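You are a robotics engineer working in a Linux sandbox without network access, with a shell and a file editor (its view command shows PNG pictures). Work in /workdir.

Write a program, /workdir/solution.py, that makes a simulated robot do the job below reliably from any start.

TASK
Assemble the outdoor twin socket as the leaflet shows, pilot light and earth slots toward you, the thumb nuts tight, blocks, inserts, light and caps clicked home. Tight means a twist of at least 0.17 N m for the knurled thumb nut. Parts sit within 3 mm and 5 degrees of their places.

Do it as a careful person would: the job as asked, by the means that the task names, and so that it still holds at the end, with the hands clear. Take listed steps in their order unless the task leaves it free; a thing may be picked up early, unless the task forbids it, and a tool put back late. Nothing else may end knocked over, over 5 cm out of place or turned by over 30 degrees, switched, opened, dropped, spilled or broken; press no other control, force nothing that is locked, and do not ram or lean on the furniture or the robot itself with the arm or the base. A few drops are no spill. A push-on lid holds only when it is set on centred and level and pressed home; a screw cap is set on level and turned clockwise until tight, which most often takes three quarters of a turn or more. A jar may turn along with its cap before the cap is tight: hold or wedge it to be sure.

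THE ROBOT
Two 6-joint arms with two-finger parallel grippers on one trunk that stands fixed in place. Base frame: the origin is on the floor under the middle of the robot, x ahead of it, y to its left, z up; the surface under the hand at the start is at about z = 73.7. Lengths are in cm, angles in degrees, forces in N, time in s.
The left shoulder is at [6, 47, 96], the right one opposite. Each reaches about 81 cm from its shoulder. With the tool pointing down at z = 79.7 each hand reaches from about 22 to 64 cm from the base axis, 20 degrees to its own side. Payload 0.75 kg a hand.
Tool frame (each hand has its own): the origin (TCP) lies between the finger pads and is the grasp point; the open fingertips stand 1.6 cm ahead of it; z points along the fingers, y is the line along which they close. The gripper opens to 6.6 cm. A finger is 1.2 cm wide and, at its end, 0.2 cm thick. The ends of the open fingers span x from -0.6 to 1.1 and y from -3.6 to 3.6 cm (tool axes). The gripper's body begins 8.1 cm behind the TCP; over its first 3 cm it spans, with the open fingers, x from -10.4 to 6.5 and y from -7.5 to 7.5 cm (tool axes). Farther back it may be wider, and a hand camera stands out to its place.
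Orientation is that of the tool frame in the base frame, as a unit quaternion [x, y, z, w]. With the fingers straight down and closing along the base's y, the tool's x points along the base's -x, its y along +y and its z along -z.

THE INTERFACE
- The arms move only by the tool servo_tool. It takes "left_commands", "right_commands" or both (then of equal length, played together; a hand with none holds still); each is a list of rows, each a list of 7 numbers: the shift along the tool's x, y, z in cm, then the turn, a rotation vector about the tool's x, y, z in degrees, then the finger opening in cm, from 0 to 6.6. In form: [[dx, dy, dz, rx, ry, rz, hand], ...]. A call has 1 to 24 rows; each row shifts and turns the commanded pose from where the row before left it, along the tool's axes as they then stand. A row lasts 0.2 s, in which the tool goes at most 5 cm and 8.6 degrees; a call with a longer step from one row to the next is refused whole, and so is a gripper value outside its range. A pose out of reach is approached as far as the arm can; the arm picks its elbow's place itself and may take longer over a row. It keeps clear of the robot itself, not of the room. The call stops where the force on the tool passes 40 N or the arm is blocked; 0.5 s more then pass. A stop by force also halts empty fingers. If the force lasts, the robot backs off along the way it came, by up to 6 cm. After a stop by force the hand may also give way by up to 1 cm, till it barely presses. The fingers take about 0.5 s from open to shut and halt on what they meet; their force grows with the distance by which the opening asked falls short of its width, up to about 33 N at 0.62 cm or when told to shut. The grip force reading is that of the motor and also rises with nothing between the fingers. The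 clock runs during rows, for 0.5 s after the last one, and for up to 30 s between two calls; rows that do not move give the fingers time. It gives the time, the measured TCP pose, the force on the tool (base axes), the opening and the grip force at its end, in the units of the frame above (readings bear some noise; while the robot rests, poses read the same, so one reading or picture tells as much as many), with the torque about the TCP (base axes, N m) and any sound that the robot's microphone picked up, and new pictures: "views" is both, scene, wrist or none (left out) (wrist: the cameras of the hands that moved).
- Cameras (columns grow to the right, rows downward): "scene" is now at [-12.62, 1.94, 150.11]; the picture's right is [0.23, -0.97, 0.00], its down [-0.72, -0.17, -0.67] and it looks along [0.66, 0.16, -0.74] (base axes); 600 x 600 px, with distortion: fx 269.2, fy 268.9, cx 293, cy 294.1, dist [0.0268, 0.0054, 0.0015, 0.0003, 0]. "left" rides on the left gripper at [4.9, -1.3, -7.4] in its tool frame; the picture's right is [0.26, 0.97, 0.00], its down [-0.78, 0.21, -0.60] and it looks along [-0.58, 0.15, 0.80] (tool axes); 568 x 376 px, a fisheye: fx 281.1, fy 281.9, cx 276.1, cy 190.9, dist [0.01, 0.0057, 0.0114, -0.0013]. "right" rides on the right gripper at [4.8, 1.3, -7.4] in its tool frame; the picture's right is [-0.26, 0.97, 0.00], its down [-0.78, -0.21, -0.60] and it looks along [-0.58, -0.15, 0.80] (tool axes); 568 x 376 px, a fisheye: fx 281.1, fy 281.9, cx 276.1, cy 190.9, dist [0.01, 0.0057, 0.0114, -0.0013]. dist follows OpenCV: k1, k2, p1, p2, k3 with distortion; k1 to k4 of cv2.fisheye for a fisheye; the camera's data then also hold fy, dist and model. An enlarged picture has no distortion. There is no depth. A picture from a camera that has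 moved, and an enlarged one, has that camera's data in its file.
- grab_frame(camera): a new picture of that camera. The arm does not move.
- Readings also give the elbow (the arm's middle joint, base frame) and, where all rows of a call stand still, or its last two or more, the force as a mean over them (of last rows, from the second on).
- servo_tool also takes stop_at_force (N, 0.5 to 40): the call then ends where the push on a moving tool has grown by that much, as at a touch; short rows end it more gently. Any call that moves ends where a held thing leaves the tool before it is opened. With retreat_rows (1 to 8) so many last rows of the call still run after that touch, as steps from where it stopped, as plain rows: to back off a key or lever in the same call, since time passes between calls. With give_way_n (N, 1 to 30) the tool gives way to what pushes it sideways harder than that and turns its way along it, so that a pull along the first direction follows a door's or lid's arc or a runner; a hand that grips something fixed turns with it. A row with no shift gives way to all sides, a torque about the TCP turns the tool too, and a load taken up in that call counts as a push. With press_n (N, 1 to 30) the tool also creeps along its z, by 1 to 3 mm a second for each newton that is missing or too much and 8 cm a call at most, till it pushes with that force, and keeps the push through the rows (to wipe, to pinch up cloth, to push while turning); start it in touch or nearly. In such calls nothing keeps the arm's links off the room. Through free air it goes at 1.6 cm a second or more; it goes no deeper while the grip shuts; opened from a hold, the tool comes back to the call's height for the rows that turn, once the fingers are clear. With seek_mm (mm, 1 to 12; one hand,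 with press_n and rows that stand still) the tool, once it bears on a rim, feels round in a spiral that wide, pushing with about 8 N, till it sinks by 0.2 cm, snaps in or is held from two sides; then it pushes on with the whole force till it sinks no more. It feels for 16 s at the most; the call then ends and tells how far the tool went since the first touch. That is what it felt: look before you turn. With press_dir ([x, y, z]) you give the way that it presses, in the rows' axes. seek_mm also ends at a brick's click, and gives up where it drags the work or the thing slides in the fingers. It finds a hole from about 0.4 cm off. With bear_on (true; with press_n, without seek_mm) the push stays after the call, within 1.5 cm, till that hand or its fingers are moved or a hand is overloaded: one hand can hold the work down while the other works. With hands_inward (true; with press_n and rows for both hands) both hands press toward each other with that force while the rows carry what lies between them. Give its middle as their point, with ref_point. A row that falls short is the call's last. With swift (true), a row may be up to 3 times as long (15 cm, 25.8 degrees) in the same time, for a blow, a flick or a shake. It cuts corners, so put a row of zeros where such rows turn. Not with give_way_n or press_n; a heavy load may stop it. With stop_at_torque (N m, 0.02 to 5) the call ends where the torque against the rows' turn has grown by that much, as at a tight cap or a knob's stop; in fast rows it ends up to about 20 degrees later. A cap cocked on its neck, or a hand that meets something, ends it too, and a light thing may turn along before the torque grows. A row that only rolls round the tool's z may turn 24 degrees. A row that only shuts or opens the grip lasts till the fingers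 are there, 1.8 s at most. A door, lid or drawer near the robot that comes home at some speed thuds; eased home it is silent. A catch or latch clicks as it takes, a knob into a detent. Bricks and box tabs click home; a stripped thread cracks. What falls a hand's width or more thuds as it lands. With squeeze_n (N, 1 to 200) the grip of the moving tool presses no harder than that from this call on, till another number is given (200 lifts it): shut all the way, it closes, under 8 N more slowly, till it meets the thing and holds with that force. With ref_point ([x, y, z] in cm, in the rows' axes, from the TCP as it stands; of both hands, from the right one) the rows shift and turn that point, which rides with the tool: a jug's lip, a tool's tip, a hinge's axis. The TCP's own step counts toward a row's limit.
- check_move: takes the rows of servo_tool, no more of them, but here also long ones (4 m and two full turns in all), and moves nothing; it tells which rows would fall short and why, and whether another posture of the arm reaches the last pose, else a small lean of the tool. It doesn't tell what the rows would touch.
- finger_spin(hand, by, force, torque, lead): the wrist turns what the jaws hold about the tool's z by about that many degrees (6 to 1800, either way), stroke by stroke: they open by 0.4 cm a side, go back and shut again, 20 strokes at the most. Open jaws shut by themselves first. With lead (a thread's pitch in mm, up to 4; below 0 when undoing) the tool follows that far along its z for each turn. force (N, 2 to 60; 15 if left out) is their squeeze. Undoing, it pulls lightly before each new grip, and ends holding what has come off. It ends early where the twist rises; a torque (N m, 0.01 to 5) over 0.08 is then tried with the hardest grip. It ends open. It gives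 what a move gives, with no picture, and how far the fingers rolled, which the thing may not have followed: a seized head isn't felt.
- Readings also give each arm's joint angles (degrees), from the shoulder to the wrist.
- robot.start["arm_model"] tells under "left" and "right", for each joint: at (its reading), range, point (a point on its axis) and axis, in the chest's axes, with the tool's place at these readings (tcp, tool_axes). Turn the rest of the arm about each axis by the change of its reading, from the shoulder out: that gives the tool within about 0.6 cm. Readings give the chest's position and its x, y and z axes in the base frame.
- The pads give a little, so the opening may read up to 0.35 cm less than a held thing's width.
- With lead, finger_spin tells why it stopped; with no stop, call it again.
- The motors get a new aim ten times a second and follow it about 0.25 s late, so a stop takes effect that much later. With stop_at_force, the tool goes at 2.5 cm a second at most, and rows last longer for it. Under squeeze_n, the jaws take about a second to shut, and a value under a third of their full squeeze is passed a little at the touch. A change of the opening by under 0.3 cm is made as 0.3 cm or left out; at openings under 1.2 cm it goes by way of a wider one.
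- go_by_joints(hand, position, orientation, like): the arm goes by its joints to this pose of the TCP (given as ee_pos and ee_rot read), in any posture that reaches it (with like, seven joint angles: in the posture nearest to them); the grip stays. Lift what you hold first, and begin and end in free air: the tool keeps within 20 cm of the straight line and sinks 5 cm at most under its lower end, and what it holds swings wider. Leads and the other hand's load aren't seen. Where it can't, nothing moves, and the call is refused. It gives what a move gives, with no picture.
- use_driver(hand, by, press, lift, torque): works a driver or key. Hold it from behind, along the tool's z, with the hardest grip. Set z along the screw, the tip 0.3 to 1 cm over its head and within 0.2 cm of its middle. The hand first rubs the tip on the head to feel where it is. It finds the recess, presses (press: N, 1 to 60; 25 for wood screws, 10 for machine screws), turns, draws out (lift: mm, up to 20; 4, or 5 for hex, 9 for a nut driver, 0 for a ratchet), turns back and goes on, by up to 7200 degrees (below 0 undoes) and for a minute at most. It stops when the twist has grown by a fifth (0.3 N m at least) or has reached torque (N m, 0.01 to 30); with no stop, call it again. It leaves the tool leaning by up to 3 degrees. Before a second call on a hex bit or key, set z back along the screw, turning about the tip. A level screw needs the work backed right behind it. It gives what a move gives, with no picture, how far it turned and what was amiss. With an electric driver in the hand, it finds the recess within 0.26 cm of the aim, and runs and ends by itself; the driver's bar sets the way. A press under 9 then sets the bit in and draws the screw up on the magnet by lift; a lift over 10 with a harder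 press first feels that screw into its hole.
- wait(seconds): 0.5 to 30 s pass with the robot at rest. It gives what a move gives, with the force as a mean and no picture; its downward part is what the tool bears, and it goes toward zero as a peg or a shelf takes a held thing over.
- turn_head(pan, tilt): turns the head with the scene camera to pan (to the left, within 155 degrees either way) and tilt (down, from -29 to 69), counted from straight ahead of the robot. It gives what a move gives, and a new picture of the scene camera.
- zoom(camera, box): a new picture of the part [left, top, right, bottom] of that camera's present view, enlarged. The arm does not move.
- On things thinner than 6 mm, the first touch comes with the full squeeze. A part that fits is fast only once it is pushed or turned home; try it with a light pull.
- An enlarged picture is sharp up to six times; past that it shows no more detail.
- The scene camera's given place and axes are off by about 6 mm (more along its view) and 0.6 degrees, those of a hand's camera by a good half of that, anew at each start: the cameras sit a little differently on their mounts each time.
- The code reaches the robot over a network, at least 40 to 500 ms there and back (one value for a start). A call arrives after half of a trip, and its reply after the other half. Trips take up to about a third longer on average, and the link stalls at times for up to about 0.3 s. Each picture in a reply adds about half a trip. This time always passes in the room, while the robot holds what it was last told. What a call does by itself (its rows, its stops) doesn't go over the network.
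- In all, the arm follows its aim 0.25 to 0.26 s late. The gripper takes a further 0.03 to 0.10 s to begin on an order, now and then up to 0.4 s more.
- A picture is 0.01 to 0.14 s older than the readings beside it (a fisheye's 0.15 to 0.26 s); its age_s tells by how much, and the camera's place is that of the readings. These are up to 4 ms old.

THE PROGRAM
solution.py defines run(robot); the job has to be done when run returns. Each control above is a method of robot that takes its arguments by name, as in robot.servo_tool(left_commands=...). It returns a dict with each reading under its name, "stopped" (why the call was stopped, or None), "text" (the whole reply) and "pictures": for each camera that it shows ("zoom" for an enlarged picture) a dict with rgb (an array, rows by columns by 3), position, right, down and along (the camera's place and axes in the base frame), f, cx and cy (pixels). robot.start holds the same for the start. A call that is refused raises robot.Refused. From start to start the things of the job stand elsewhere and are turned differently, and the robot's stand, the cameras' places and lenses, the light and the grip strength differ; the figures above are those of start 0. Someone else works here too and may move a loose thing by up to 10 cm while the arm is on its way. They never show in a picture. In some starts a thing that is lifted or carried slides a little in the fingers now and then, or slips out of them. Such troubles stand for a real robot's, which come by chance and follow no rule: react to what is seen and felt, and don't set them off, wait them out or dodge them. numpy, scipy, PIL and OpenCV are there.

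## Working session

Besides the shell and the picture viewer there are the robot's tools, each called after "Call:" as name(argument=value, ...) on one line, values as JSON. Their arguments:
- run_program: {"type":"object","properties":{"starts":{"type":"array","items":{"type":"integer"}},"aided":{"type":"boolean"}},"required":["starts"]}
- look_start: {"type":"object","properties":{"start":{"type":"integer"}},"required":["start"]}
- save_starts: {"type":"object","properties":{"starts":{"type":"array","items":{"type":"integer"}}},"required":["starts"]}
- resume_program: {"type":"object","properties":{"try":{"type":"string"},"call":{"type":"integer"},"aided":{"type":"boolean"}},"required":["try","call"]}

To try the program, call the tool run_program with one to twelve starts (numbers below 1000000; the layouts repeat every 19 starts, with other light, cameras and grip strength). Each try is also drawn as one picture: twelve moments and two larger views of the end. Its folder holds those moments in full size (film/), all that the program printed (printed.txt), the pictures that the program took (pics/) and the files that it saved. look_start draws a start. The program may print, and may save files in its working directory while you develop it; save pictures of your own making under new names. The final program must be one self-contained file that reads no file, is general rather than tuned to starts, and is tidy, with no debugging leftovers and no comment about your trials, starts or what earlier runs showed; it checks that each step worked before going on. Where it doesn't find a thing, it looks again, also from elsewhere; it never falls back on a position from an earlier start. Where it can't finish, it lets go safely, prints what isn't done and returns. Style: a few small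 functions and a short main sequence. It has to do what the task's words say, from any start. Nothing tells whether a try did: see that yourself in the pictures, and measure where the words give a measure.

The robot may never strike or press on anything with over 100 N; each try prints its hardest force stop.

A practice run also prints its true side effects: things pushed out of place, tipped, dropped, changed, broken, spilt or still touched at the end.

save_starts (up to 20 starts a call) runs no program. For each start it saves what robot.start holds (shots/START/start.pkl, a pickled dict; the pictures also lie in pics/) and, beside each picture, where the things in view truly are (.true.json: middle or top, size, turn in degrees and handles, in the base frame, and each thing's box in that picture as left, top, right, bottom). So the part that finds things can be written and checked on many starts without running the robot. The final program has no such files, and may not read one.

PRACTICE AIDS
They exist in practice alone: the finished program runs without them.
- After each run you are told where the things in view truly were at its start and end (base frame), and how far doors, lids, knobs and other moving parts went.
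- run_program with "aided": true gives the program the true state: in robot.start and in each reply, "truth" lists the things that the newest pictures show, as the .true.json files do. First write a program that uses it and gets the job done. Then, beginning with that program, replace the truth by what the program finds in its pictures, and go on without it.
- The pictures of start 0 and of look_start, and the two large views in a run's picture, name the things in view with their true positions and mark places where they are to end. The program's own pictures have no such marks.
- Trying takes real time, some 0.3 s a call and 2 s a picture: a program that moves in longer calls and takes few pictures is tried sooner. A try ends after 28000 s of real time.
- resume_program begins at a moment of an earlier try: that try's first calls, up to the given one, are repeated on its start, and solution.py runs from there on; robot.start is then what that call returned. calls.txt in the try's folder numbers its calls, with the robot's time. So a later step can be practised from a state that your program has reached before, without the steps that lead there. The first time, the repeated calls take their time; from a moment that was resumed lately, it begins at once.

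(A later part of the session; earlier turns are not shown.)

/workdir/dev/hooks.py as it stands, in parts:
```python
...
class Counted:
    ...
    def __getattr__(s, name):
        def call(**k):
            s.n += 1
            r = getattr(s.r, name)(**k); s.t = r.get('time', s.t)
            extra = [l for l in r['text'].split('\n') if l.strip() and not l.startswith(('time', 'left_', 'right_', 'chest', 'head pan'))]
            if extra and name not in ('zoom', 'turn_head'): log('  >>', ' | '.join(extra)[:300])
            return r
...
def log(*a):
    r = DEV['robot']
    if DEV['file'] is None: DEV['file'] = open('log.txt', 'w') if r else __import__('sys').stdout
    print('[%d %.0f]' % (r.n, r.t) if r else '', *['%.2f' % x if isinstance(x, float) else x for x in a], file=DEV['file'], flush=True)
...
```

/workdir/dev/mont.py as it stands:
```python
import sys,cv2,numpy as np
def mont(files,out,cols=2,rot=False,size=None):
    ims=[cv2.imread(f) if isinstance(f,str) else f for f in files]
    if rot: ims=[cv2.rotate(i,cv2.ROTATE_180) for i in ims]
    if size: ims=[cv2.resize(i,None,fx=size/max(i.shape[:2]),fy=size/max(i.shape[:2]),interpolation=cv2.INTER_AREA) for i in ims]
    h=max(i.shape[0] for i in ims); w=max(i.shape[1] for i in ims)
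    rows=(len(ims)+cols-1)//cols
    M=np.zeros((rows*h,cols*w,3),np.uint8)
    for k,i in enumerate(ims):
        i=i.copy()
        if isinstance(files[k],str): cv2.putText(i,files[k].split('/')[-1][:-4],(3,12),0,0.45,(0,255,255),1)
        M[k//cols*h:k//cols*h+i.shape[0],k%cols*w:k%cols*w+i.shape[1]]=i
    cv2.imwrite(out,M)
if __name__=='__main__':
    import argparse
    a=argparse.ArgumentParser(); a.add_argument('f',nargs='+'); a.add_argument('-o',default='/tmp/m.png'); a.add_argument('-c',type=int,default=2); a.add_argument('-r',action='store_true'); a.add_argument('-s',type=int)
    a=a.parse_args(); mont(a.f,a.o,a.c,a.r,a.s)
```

```bash
cd /workdir && sed -i "s/'chest', 'head pan'))\]/'chest', 'head pan', 'left joints', 'right joints'))]/" dev/hooks.py && cat > dev/lg.sh <<'E'
#!/bin/bash
# lg.sh run pattern
sed -E "s/ *>> (left|right) joints allow a turn about the tool's z of: \[[^]]*\]( \|)?//" runs/$1/log.txt | grep -vE '^\[[0-9]+ [0-9]+\] *$' | grep -E "${2:-.}" | grep -vE "${3:-^$}" | sed -E 's/ +/ /g; s/\[ /[/g; s/ \]/]/g' | cut -c1-200
E
chmod +x dev/lg.sh; dev/lg.sh 011_start3 'CHECK|plan|place|poke|down|push|heard|after|SETB|gripped' | sed -n 16,110p
```

```text
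[117 232] CHECKPOINT blue block cpu 31
[122 249] plan right cost 12.9 take 0.3 w 2.60 tilt 5 [53. 30. 104. 5. 50. 27.]
[128 259] gripped 2.49 of 2.60 force 26.10 off [0.03 0. -0.08 -0. -0.08 0.]
[130 261] place 166 2 12.66 [-13.4 -30.04 0.8 -90.73 52.38 90.73] [40. 20. 123. 9. 35. 102.]
[139 275] plan right cost 9.6 take 3.8 w 2.60 tilt 50 [64. 42. 100. -35. 79. 153.]
[145 286] gripped 2.52 of 2.60 force 26.30 off [-0.06 0. -0.01 0. 0.08 0.]
[147 287] place 5 2 6.43 [-13. 9. 0. 0. 0. 45.] [69. 59. 57. -40. 32. -118.]
[160 319] plan left cost 1.3 take 0.2 w 1.60 tilt 17 [-46. 45. 75. 0. 77. 6.]
[166 330] gripped 1.53 of 1.60 force 26.40 off [0.06 -0. 0.09 -0. -0.2 0.]
[168 331] place 1 2 1.13 [0. 0. 0.41 0. 0. 180.] [-39. 57. 51. -18. 63. -114.]
[177 346] poke 0 [0.38 -0.44 0.88] [-3.5 2.8 25.1]
[186 357] poke 1 [0.27 -0.23 0.85] [-1.7 0.1 33.9]
[196 370] poke 2 [0.07 0.2 -0.48] [-3.1 6.9 30.8]
[205 381] poke 3 [0.09 -0.04 0.12] [-6.7 10.1 22.9]
[209 386] poke 4 [0.06 -0.04 0.36] [-2. 7.3 23.9]
[218 397] poke 5 [0.14 -0.37 0.41] [-8.4 8.1 19.7]
[220 399] SETBACK it does not go in
[221 401] push 5 [-0.24 0.06 1.12] [0.6 -0.6 13.7] 1.48
[222 402] push 10 [-0.21 0.08 1.12] [2.2 -4.6 19.2] 1.48
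[223 404] push 18 [-0.2 0.17 1.09] [1.6 -6.5 29.] 1.50
[224 406] push 26 [-0.21 0.26 1.09] [5.6 -9.6 34.5] 1.50
[230 414] #072_after 0.86 [0.09 -0.57 0.96 -4.76 5.57 -8.92]
[230 414] CHECKPOINT green block cpu 41
[235 430] plan left cost 6.2 take 2.8 w 1.60 tilt 29 [-59. 56. 58. -27. 44. 55.]
[246 456] gripped 1.52 of 1.60 force 26.20 off [0.12 0. 0. -0. 0.11 -0.]
[248 458] place 0 2 3.35 [0. -4.4 0.41 0. 0. 0.] [-40. 59. 51. -31. 56. 72.]
[257 472] poke 0 [0.21 -0.27 0.31] [1.1 0.6 7.8]
[266 484] poke 1 [0.32 -0.07 0.28] [-0.1 2.8 6.9]
[276 496] poke 2 [0.21 -0.25 0.31] [-4.7 5.8 10.5]
[284 506] poke 3 [0.33 -0.26 0.25] [2.9 0.8 10.]
[294 518] poke 4 [0.41 -0.19 0.26] [1.9 1. 10.8]
[298 524] poke 5 [0.24 -0.2 0.38] [2.2 0.8 7.9]
[300 525] SETBACK it does not go in
[301 527] push 5 [-0.5 0.41 1.01] [3.7 -3.4 7.3] 1.52
[302 528] push 10 [-0.53 0.78 0.8] [-1.5 -2.1 9.5] 1.53
[303 530] push 18 [-0.75 1.09 0.74] [1.8 -7.6 19.] 1.53
[304 532] push 26 [-0.73 1.41 0.66] [0.3 -8.3 26.8] 1.53
[310 539] #097_after 0.78 [-0.37 0.83 1. -3.88 1.2 -7.49]
[310 539] CHECKPOINT grommet cpu 47
[315 555] plan right cost 5.0 take 0.3 w 3.20 tilt 9 [56. 43. 76. -8. 65. -54.]
[324 570] gripped 3.14 of 3.20 force 26.30 off [0.02 0. 0.22 -0. 0.37 -0.]
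[326 571] place 6 2 4.71 [-9. -13. 0. 0. 0. 60.] [51. 50. 64. -0. 74. -0.]
[335 584] plan left cost 1.9 take 1.1 w 1.10 tilt 21 [-62. 55. 55. 10. 51. 151.]
[342 606] gripped 1.01 of 1.10 force 26.50 off [-0.05 -0. -0. 0. 0.04 0.]
[344 608] place 0 2 0.98 [0. 8.35 2.7 0. 0. 90.] [-43. 39. 81. 17. 46. 134.]
[353 622] poke 0 [0.25 -0.01 0.01] [-2.3 0.4 10.5]
[362 634] poke 1 [0.27 -0.05 0.03] [-1.8 1.7 7.9]
[372 646] poke 2 [0.3 -0.23 0.01] [-4.2 3.2 13.1]
[379 656] poke 3 [0.19 -0.26 0.04] [-0.6 1.2 8.6]
[389 668] poke 4 [0.15 -0.14 0.06] [-3.8 1.8 8.1]
[398 680] poke 5 [0.39 0.08 0.07] [-5.9 5.5 10.4]
[400 682] SETBACK it does not go in
[401 684] push 4 [-0.56 0.06 3.21] [-3.6 4.5 3.] 0.99
[402 685] push 8 [-0.55 0.05 3.2] [0. 1.9 13.9] 0.99
[403 686] push 15 [-0.61 0.02 3.16] [0.4 1.9 20.] 0.99
[409 693] #126_after 0.42 [0.09 0.53 3.23 2.94 5.8 -1.03]
[409 693] CHECKPOINT grommet cpu 56
[409 693] CHECKPOINT gasket cpu 56
[409 693] plan left cost 1.7 take 0.5 w 0.70 tilt 2 [-28. 21. 120. -6. 37. 74.]
[418 707] gripped 0.59 of 0.70 force 26.70 off [0.03 0. -0.21 -0. 0.11 0.]
[420 709] place 0 2 0.45 [0. 0. 5.8 0. 0. 0.] [-47. 51. 51. -4. 75. 52.]
[429 724] poke 0 [-0.08 -0.35 -0.12] [-1. -0.6 12.6]
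[437 734] poke 1 [0.23 -0.04 0.01] [-2.7 2.4 5.6]
[443 742] poke 2 [0.17 -0.19 0.06] [-2.5 1.5 7.3]
[452 755] poke 3 [0.23 -0.13 -0.23] [-2.8 2.8 5.3]
[462 767] poke 4 [0.17 -0.17 -0.04] [0.4 1.6 6.1]
[467 774] poke 5 [0.13 -0.09 0.02] [-0.2 2.7 7.7]
[469 776] SETBACK it does not go in
[470 777] push 3 [-0.35 0.31 1.92] [2.3 -0.9 1.1] 0.59
[476 783] #150_after 0.86 [-0.65 0.68 0.65 -4. 2.89 -0.96]
[476 783] CHECKPOINT panel cpu 62
[476 783] plan left cost 1.1 take 0.5 w 4.90 tilt 8 [-14. 47. 69. -11. 63. -91.]
[485 799] gripped 4.91 of 4.90 force 25.90 off [-0.07 0. 0.05 -0. -0.42 0.]
[487 801] place 0 1 0.71 [0. 0. 6.2 0. 0. 0.] [-39. 52. 48. -9. 75. -119.]
[496 814] poke 0 [0.06 -0.19 0.24] [2.7 -1.5 10.5]
[505 827] poke 1 [0.31 -0.08 0.24] [1.8 -1.4 9.]
[515 838] poke 2 [0.25 -0.19 0.19] [0.3 -1.7 10.5]
[524 850] poke 3 [0.27 -0.24 0.21] [-2. 2. 9.8]
[529 855] poke 4 [0.28 -0.2 0.21] [-3.3 3.5 7.3]
[537 866] poke 5 [-0.02 -0.11 0.2] [-1.2 2.5 6.5]
[539 868] SETBACK it does not go in
[540 870] push 3 [-0.34 0.45 1.6] [-1.7 0.9 0.4] 4.91
[541 871] push 6 [-0.27 0.7 1.36] [-4.9 0.7 11.4] 4.91
[547 878] #174_after 0.84 [-0.12 0.58 1.52 0.8 -0.06 -0.58]
[547 878] CHECKPOINT end cpu 66
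```

View /workdir/runs/011_start3/film.png

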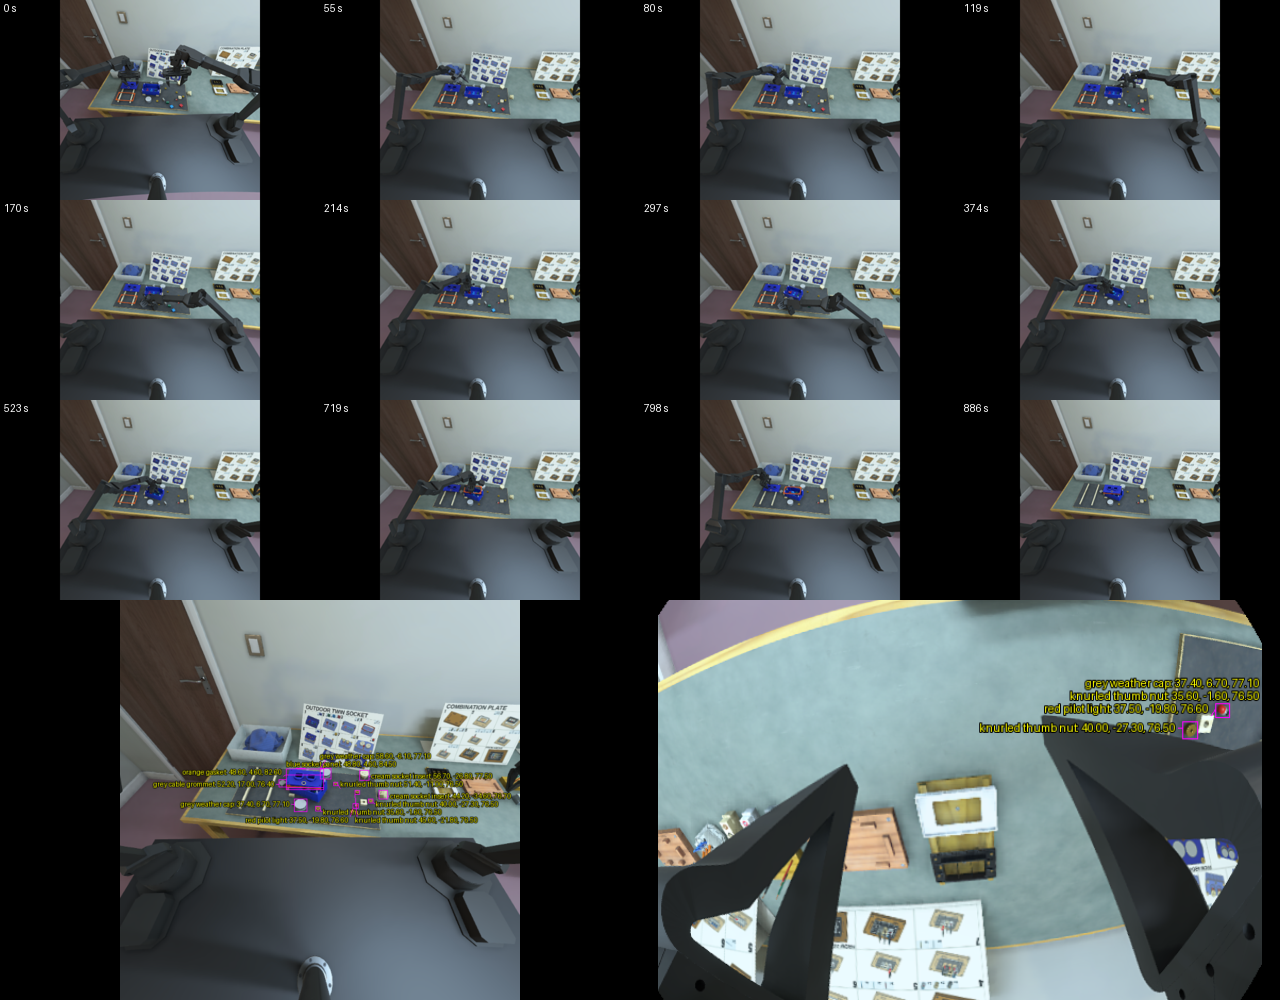

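```bash
cd /workdir && dev/lg.sh 011_start3 '.' | awk -F'[][ ]' '$2>=168 && $2<=206'; cd runs/011_start3/snaps; python3 /workdir/dev/mont.py 033*.jpg 037*.jpg 039*.jpg 051*.jpg 053*.jpg 055*.jpg 059*.jpg 072*.jpg 079*.jpg -c 3 -s 430
```

```text
[168 331] #050_held 0.73 [0.02 0.01 -0.09 0.38 0.9 -0.74] w 1.53
[168 331] place 1 2 1.13 [0. 0. 0.41 0. 0. 180.] [-39. 57. 51. -18. 63. -114.]
[170 336] #051_held 0.85 [-0.15 0.13 0.13 -3.81 -4.38 -1.] w 1.53
[170 336] #052_box 0.17 [0.07 -0.16 -0.06 -0.23 -0.03 0.01]
[170 336] settle [0.07 0.24 1.45] [-0.33 3.3 -10.51 3.89 11.7 -5.42]
[171 338] settle [0.17 -0.23 0.69] [-0.07 -0.38 -0.55 0. 0.39 -0.52]
[172 340] settle [0.25 -0.3 0.68] [0.1 -0.46 -0.16 -0.8 -0.23 0.68]
[173 341] settle [0.25 -0.29 0.68] [-0.12 -0.54 -0.15 -0.01 -0.32 -0.02]
[174 342] settle [0.25 -0.27 0.67] [-0.14 -0.54 -0.15 0.09 -0.32 -0.02]
[175 343] settle [0.24 -0.28 0.67] [-0.08 -0.44 -0.32 -0.09 -0.1 -0.12]
[177 346] poke 0 [0.38 -0.44 0.88] [-3.5 2.8 25.1]
[178 346] #053_held 0.82 [0.02 -0.03 -0.06 -0.35 -2.98 -0.02] w 1.54
[178 346] #054_box 0.21 [0.04 0.15 0.05 0.15 -0.02 0.]
[178 346] seen [0.39 -0.36 0.96]
[179 348] settle [0.13 -0.11 0.58] [-0.05 -0.18 -0.85 0.38 0.9 -0.73]
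[180 350] settle [0.18 -0.16 0.56] [0.08 -0.27 -0.46 -0.31 0.38 0.37]
[181 351] settle [0.19 -0.24 0.53] [-0.06 -0.3 -0.35 -0.12 0.01 0.17]
[182 352] settle [0.2 -0.24 0.52] [-0.04 -0.32 -0.27 -0.22 -0.1 0.17]
[183 353] settle [0.19 -0.24 0.52] [-0.05 -0.46 0.04 -0.32 -0.42 0.17]
[184 354] settle [0.18 -0.23 0.52] [-0.04 -0.47 0.06 -0.31 -0.4 0.17]
[186 357] poke 1 [0.27 -0.23 0.85] [-1.7 0.1 33.9]
[187 357] #055_held 0.86 [-0. -0. -0. -0.15 -0.99 0.57] w 1.55
[187 357] #056_box 0.21 [0.06 0.12 0.03 0.13 -0.04 -0.07]
[187 357] seen [0.27 -0.2 0.86]
[189 360] #057_held 0.81 [-0.01 0.01 -0.07 -0.48 -2.57 0.46] w 1.53
[189 360] #058_box 0.19 [0.01 0.13 0.03 0.16 -0.01 0.08]
[189 360] settle [-0.16 0.34 0.52] [-0.59 0.07 -2.36 4.49 3.51 -3.63]
[190 361] settle [-0.16 0.37 0.5] [0.18 -1. 0.8 0.4 0.47 -0.33]
[191 363] settle [0.06 0.11 0.44] [0.2 -0.76 0.76 -0.51 -0.36 0.17]
[192 364] settle [0.07 0.1 0.43] [0.22 -0.73 0.75 -0.6 -0.38 0.17]
[193 365] settle [0.11 0.07 0.44] [0.22 -0.17 -0.55 -0. 0.94 0.17]
[194 366] settle [0.07 0.21 -0.88] [0.14 0.99 -0.27 0.1 -0.3 0.07]
[196 370] poke 2 [0.07 0.2 -0.48] [-3.1 6.9 30.8]
[197 370] #059_held 0.77 [0.2 0.05 -0.54 0.2 0.95 -0.61] w 1.50
[197 370] #060_box 0.15 [0.11 -0.1 -0.12 -0.11 -0.12 -0.09]
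[197 370] seen [-0.03 0.26 0.08]
[198 372] settle [-0.16 0.32 -0.26] [-0.01 -0.14 0.56 0.77 -0.04 0.06]
[199 373] settle [-0.18 0.32 -0.3] [0.28 0.48 -0.53 0.17 1.36 -0.44]
[200 374] settle [-0.12 0.28 -0.3] [0.2 0.3 -0.13 0.17 0.65 -0.44]
[201 375] settle [-0.11 0.27 -0.3] [0.18 0.24 -0.01 0.17 0.49 -0.34]
[202 377] settle [0. 0.11 -0.27] [0.06 0.24 0.02 0.07 -0.08 0.16]
[203 378] settle [0. 0.11 -0.26] [0.03 0.06 0.39 -0.02 -0.52 0.16]
[205 381] poke 3 [0.09 -0.04 0.12] [-6.7 10.1 22.9]
[206 381] #061_held 0.83 [0.1 -0.02 -0.18 -0.14 0.26 -0.05] w 1.50
[206 381] #062_box 0.13 [0.01 0.01 0.02 0.01 -0.02 0.09]
[206 381] seen [0.09 -0.05 0.32]
```

View /tmp/m.png

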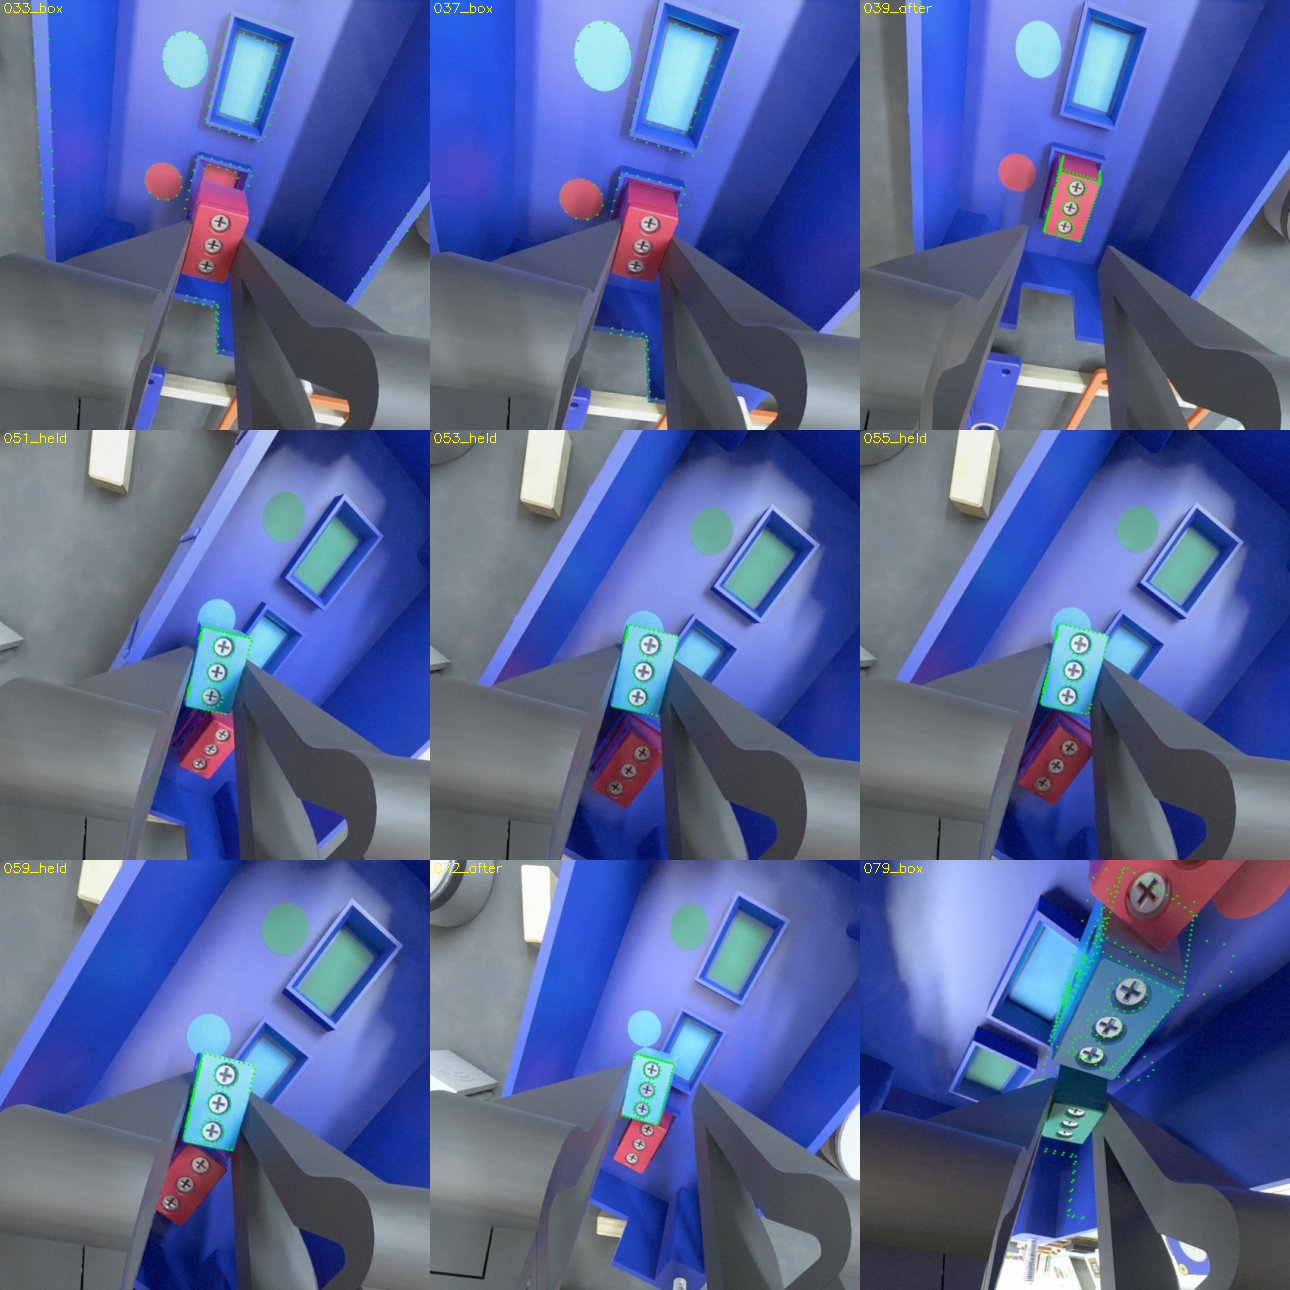

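```bash
cd /workdir && dev/lg.sh 011_start3 '.' settle | awk -F'[][ ]' '$2>=145 && $2<=170'; sed -n 160,172p runs/011_start3/calls.txt | cut -c1-600; cd runs/011_start3/snaps; python3 /workdir/dev/mont.py 046*.jpg 047*.jpg 048*.jpg 049*.jpg 050*.jpg 052*.jpg -c 3 -s 400
```

```text
[145 286] gripped 2.52 of 2.60 force 26.30 off [-0.06 0. -0.01 0. 0.08 0.]
[147 287] #046_held 0.67 [-0.15 -0.01 0.13 -0.45 -3.2 -0.25] w 2.52
[147 287] place 5 2 6.43 [-13. 9. 0. 0. 0. 45.] [69. 59. 57. -40. 32. -118.]
[150 295] #047_held 0.64 [0.01 0.01 -0.01 0.3 0.31 0.14] w 2.52
[152 298] put [-0.1 0.37 0.05]
[160 319] #048_examine blue block [0.49 0.8 0.41 0.76 0.2 0.48]
[160 319] plan left cost 1.3 take 0.2 w 1.60 tilt 17 [-46. 45. 75. 0. 77. 6.]
[162 324] #049_pick 0.72 [-0.01 -0.01 -0.06 -0.9 0.05 -0.25]
[166 330] gripped 1.53 of 1.60 force 26.40 off [0.06 -0. 0.09 -0. -0.2 0.]
[168 331] #050_held 0.73 [0.02 0.01 -0.09 0.38 0.9 -0.74] w 1.53
[168 331] place 1 2 1.13 [0. 0. 0.41 0. 0. 180.] [-39. 57. 51. -18. 63. -114.]
[170 336] #051_held 0.85 [-0.15 0.13 0.13 -3.81 -4.38 -1.] w 1.53
[170 336] #052_box 0.17 [0.07 -0.16 -0.06 -0.23 -0.03 0.01]
160 319.4 s zoom
161 323.5 s servo_tool
162 323.8 s zoom
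163 325.5 s servo_tool
164 326.7 s servo_tool
165 328.3 s servo_tool
166 329.9 s servo_tool
167 331.4 s servo_tool
168 331.7 s zoom
169 336.1 s servo_tool
170 336.3 s zoom
171 338.3 s servo_tool
172 339.7 s servo_tool
```

View /tmp/m.png

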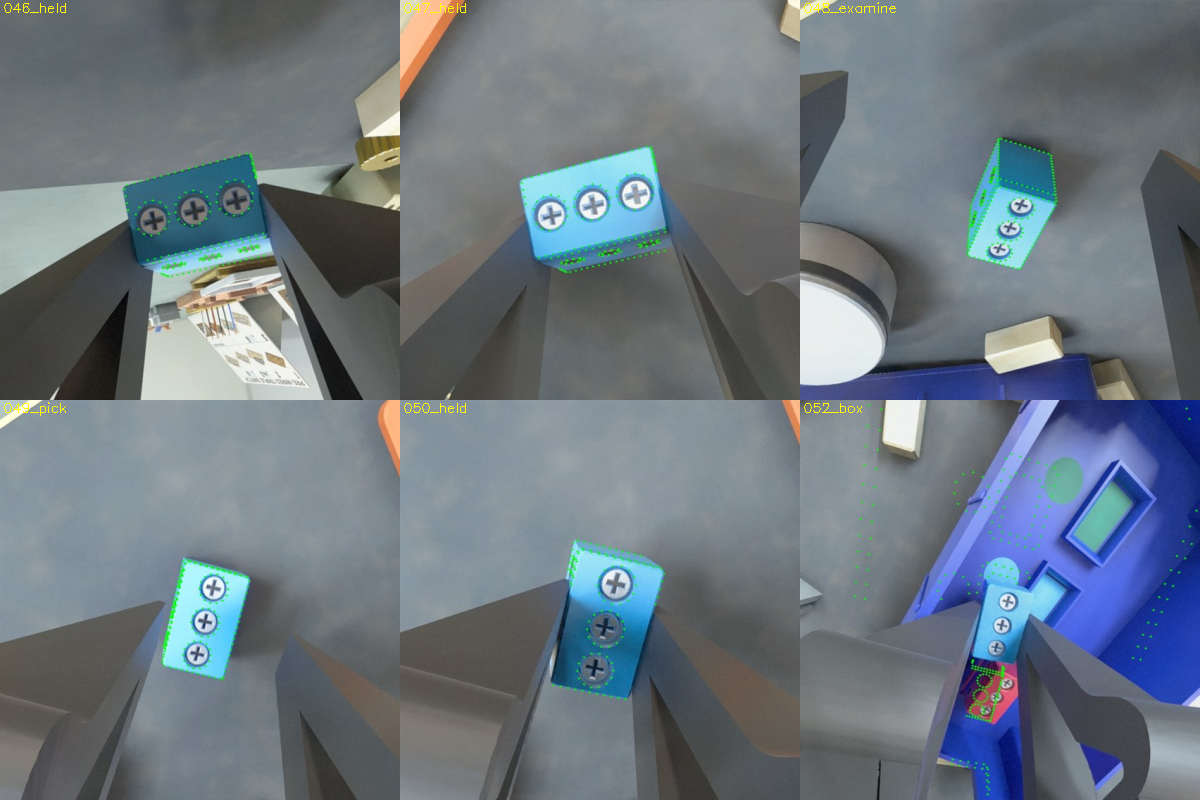

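```bash
cd /workdir && ls runs; cat dev/e2.py dev/e3.py; cat dev/lib0.py | sed -n 30,77p
```

```text
002_start1
003_start1
004_start1
005_start1
006_start0
006_start1
006_start10
006_start11
006_start2
006_start3
006_start4
006_start5
006_start6
006_start7
006_start8
006_start9
007_start12
007_start13
007_start15
007_start17
008_start3
009_start3
010_start3
011_start12
011_start3
np.set_printoptions(precision=2,suppress=True,linewidth=200)
def run(robot):
    L=Arm(robot,'left'); R=Arm(robot,'right')
    def sh(tag):
        q=np.delete(L.r['left_joint angles'],2)
        print('%-8s'%tag,L.r['time'],'p',L.p,'err',L.p-L.cp,'dq',q-ik('left',L.cp,L.cR),'f',L.f,L.r['left_ft_torque'])
    R.move([30,-45,105],DOWN)
    L.move([44,12,92],DOWN); sh('go')
    for i in range(4):
        L.read(robot.wait(seconds=1)); sh('wait')
    for i in range(3):
        L.move(); sh('zero')
    for ax in range(3):
        for sg in (1,-1):
            for i in range(6):
                d=np.zeros(3); d[ax]=0.1*sg
                L.move(L.cp+d); sh('ax%d %d'%(ax,sg))
    for d in ([3,0,0],[-3,0,0],[0,3,0],[0,-3,0],[0,0,3],[0,0,-3]):
        L.move(L.cp+d); sh(str(d))
        L.move(hold=4); sh('hold')
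        L.read(robot.wait(seconds=2)); sh('wait')
    print(L.r['text'])
    print(robot.check_move(left_commands=[[-15,0,0,0,0,0,6.6]])['text'])
    L.move([30,15,100],Rz(90)@DOWN); sh('g')
    r=robot.turn_head(pan=18,tilt=42)
    robot.zoom(camera='scene',box=[220,220,380,380])
    L.move([30,15,100],Rz(0)@DOWN); sh('g')
    robot.zoom(camera='scene',box=[220,220,380,380])
    L.move([25,12,105],Rz(18)@Ry(35)@DOWN); sh('g')
    robot.zoom(camera='scene',box=[220,220,380,380])
    L.move([25,12,105],Rz(18)@Ry(35)@Rz(90)@DOWN); sh('g')
    robot.zoom(camera='scene',box=[220,220,380,380])
def run(robot):
    t0=time.time()
    L=Arm(robot,'left'); R=Arm(robot,'right')
    R.move([25,-62,108],DOWN); L.move([25,66,108],DOWN)
    r=robot.turn_head(pan=0,tilt=52); c=r['pictures']['scene']
    out=[r]
    for P,rad in (([45,4,75],58),([46,30,75],24),([46,0,75],24),([46,-28,75],24)):
        out.append(zoom_on(robot,'scene',c,P,rad))
    pickle.dump(out,open('survey.pkl','wb'))
    print(time.time()-t0)
        return r
    def show(s,tag=''):
        print(tag,s.side,'t',s.r['time'],'p',s.p.round(2),'err',(s.p-s.cp).round(2),'rerr',np.degrees(Rot.from_matrix(s.R@s.cR.T).as_rotvec()).round(2),'f',s.f,'tq',s.r[s.side+'_ft_torque'],'w',s.w,'q',s.r[s.side+'_joint angles'])
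UP,FORE,HAND,BEND=30.585,30.0,19.97,11.227
FLANGE=np.array([[0,0,1.],[0,1,0],[-1,0,0]])
SH={'left':np.array([6.,47,96]),'right':np.array([6.,-47,96])}
def sgn(side): return np.array([-1,1,1,-1,1,-1.]) if side=='left' else np.ones(6)
def fk(side,q):
    q=np.array(q)*sgn(side)
    A=Rz(q[0]); B=A@Ry(q[1]+q[2]-90); C=B@Rx(q[3])@Ry(q[4])@Rx(q[5])
    p=SH[side]+A@Ry(q[1]+BEND)@[0,0,UP]+B[:,0]*FORE+C[:,0]*HAND
    return p,C@FLANGE
def ik(side,p,R):
    w=p-R[:,2]*HAND-SH[side]; d=np.linalg.norm(w)
    q0=np.degrees(np.arctan2(w[1],w[0]))
    e=np.degrees(np.arccos(np.clip((d*d-UP**2-FORE**2)/(2*UP*FORE),-1,1)))
    a=np.degrees(np.arccos(w[2]/d)-np.arccos(np.clip((d*d+UP**2-FORE**2)/(2*UP*d),-1,1)))
    q1=a-BEND; q2=e+BEND
    M=(Rz(q0)@Ry(q1+q2-90)).T@R@FLANGE.T
    q4=np.degrees(np.arccos(M[0,0])); q3=np.degrees(np.arctan2(M[1,0],-M[2,0])); q5=np.degrees(np.arctan2(M[0,1],M[0,2]))
    return np.array([q0,q1,q2,q3,q4,q5])*sgn(side)
import pickle, cv2
def camR(c): return np.array([c['right'],c['down'],c['along']]).T
def rawpx(c,P):
    X=(np.atleast_2d(P)-c['position'])@camR(c)
    r=np.hypot(X[:,0],X[:,1])+1e-9; th=np.arctan2(r,X[:,2])
    rr=th if c['model']=='fisheye' else np.tan(th)
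    return X[:,:2]/r[:,None]*rr[:,None]*c['f']+[c['cx'],c['cy']]
def zoom_on(robot,name,c,P,rad):
    u=rawpx(c,P)[0]; h=c['f']*rad/np.linalg.norm(np.array(P)-c['position'])
    H,W=c['rgb'].shape[:2]
    box=[max(0,u[0]-h),max(0,u[1]-h),min(W,u[0]+h),min(H,u[1]+h)]
    return robot.zoom(camera=name,box=[int(b) for b in box])
def jmove(A,p,R,hold=0,**kw):
    qa=ik(A.side,A.cp,A.cR); qb=ik(A.side,p,R)
    n=int(np.ceil(abs(qb-qa).sum()/7+abs(qb-qa)[:3].sum()/12))+1
    rows=[]
    for i in range(1,n+1):
        pi,Ri=fk(A.side,qa+(qb-qa)*i/n)
        rows.append([*map(float,A.cR.T@(pi-A.cp)),*map(float,Rot.from_matrix(A.cR.T@Ri).as_rotvec(degrees=True)),A.open]); A.cp,A.cR=pi,Ri
    rows+=[[0,0,0,0,0,0,A.open]]*hold
    for i in range(0,len(rows),24):
        r=A.robot.servo_tool(**{A.side+'_commands':rows[i:i+24]},**kw); A.read(r)
        if r['stopped']: print('STOP',r['stopped'])
    return r
def okq(side,p,R):
    q=ik(side,p,R)
    return np.linalg.norm(p-R[:,2]*HAND-SH[side])<58 and abs(q[3])<120 and 20<q[4]<120 and abs(q[5])<165 and q[1]<68
```

```bash
cd /workdir && dev/lg.sh 011_start12 'CHECK|plan|place|poke|down|push|heard|after|SETB|gripped|calib|stop' | head -60
```

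```text
[39 78] calibrated left [1.54 -0.81 0.04 -0.01 -0.05 0.09 0.85 -0.13 0.01 -2.94 -0.19 3.19 0.09 0.12 -0.36 -0.06 -0.1 0.37] friction [0.44 0.83 0.33 0.24 0.2 0.15]
[64 133] calibrated right [1.65 -0.97 -0.18 -0.03 -0.07 0.67 -0.65 -0.64 0.7 1.32 0.2 -1.05 0.01 -0.15 -1.03 0.09 0.05 -0.1] friction [0.25 0.71 0.29 0.24 0.2 0.1]
[64 133] CHECKPOINT red block cpu 27
[66 136] plan right cost 10.4 take 0.7 w 2.60 tilt 38 [25. 44. 91. 7. 84. 11.]
[72 147] gripped 2.51 of 2.60 force 33.50 off [0.07 0. 0.1 0. 0.18 -0.]
[74 148] place 2 2 9.70 [-13. -3. 0. 0. 0. 0.] [76. 49. 84. -69. 53. 121.]
[86 176] plan left cost 2.0 take 0.3 w 1.60 tilt 0 [-59. 52. 60. 3. 68. 25.]
[92 186] gripped 1.51 of 1.60 force 32.80 off [0.02 0. 0.06 -0. -0.14 -0.]
[94 187] place 0 2 1.66 [0. 4.4 0.41 0. 0. 0.] [-45. 56. 53. 3. 71. 41.]
[103 199] poke 0 [0.05 -0.03 -0.59] [0.5 -0.1 1.2]
[105 201] down [0.06 -0.04 0.04] [-3.9 3.3 5.1]
[106 202] push 5 [0.08 -0.04 0.03] [-2.2 1.9 8.9] 1.51
[107 204] push 10 [0.07 -0.05 0.03] [-0.5 1.6 12.9] 1.51
[108 205] heard: snap
[108 205] push 18 [0.06 -0.02 -0.07] [1.7 -1. 20.4] 1.51
[109 206] push 26 [0.06 -0.01 -0.07] [3.3 -1.3 28.2] 1.52
[115 212] #039_after 0.65 [-0.01 0.05 -0.07 2.2 0.54 0.17]
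[115 212] CHECKPOINT blue block cpu 32
[120 228] plan right cost 13.9 take 0.4 w 2.60 tilt 2 [54. 31. 104. -4. 43. 46.]
[129 240] gripped 2.48 of 2.60 force 33.70 off [-0.02 -0. -0.01 -0. -0.1 -0.]
[131 241] place 166 2 13.51 [-3.4 -22.04 0.8 -90.73 52.38 90.73] [38. 40. 85. 2. 55. -86.]
[140 254] plan right cost 10.5 take 3.6 w 2.60 tilt 45 [56. 54. 70. -42. 80. 131.]
[147 267] gripped 2.51 of 2.60 force 33.00 off [-0.02 0. 0.16 0. 0.1 0.]
[149 269] place 2 2 6.92 [-13. -3. 0. 0. 0. 0.] [75. 49. 82. -61. 52. -66.]
[158 284] plan left cost 1.7 take 0.8 w 1.60 tilt 11 [-55. 55. 56. -8. 64. -119.]
[171 311] gripped 1.52 of 1.60 force 33.60 off [-0.03 -0. -0. 0. 0. -0.]
[173 313] place 1 2 3.97 [0. 0. 0.41 0. 0. 180.] [-45. 61. 41. -1. 75. -139.]
[176 317] stops so far: 1, the hardest at 44 N | stopped in row 4 (left hand): the force on the tool passed its limit at 44 N (the readings are from after the stop); the commanded pose is now the meas
[176 317] SETBACK stopped in row 4 (left hand): the force on the tool passed its limit at 44 N (the readings are from after the stop); the commanded pose is now the measured one
[177 319] stops so far: 1, the hardest at 44 N
[177 319] push 5 [-2.73 -1.14 2.62] [2.1 -2.4 4.9] 1.52
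[178 320] stops so far: 1, the hardest at 44 N
[178 320] push 10 [-3.26 -0.61 1.7] [-0.5 0. 3.8] 1.51
[179 322] stops so far: 1, the hardest at 44 N
[179 322] push 18 [-4.44 0.18 -0.23] [-4.1 -0.4 6.5] 1.51
[180 323] stops so far: 1, the hardest at 44 N
[180 323] push 26 [-4.5 0.48 -0.48] [2.3 -3.7 24.8] 1.52
[181 325] stops so far: 1, the hardest at 44 N
[183 326] stops so far: 1, the hardest at 44 N
[184 328] stops so far: 1, the hardest at 44 N
[185 329] stops so far: 1, the hardest at 44 N
[186 329] #056_after 0.75 [4.85 -0.27 -0.37 -0.16 -3.53 -2.83]
[186 329] CHECKPOINT green block cpu 40
[187 335] stops so far: 1, the hardest at 44 N
[188 337] stops so far: 1, the hardest at 44 N
[189 343] stops so far: 1, the hardest at 44 N
[190 345] stops so far: 1, the hardest at 44 N
[191 345] SETBACK gone
[192 346] stops so far: 1, the hardest at 44 N
[193 348] stops so far: 1, the hardest at 44 N
[193 348] CHECKPOINT grommet cpu 40
[194 351] stops so far: 1, the hardest at 44 N
[196 358] stops so far: 1, the hardest at 44 N
[197 359] stops so far: 1, the hardest at 44 N
[198 359] SETBACK no way to take it to its place
[199 362] stops so far: 1, the hardest at 44 N
[200 363] stops so far: 1, the hardest at 44 N
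[200 363] CHECKPOINT grommet cpu 43
[201 365] stops so far: 1, the hardest at 44 N
[203 372] stops so far: 1, the hardest at 44 N
```

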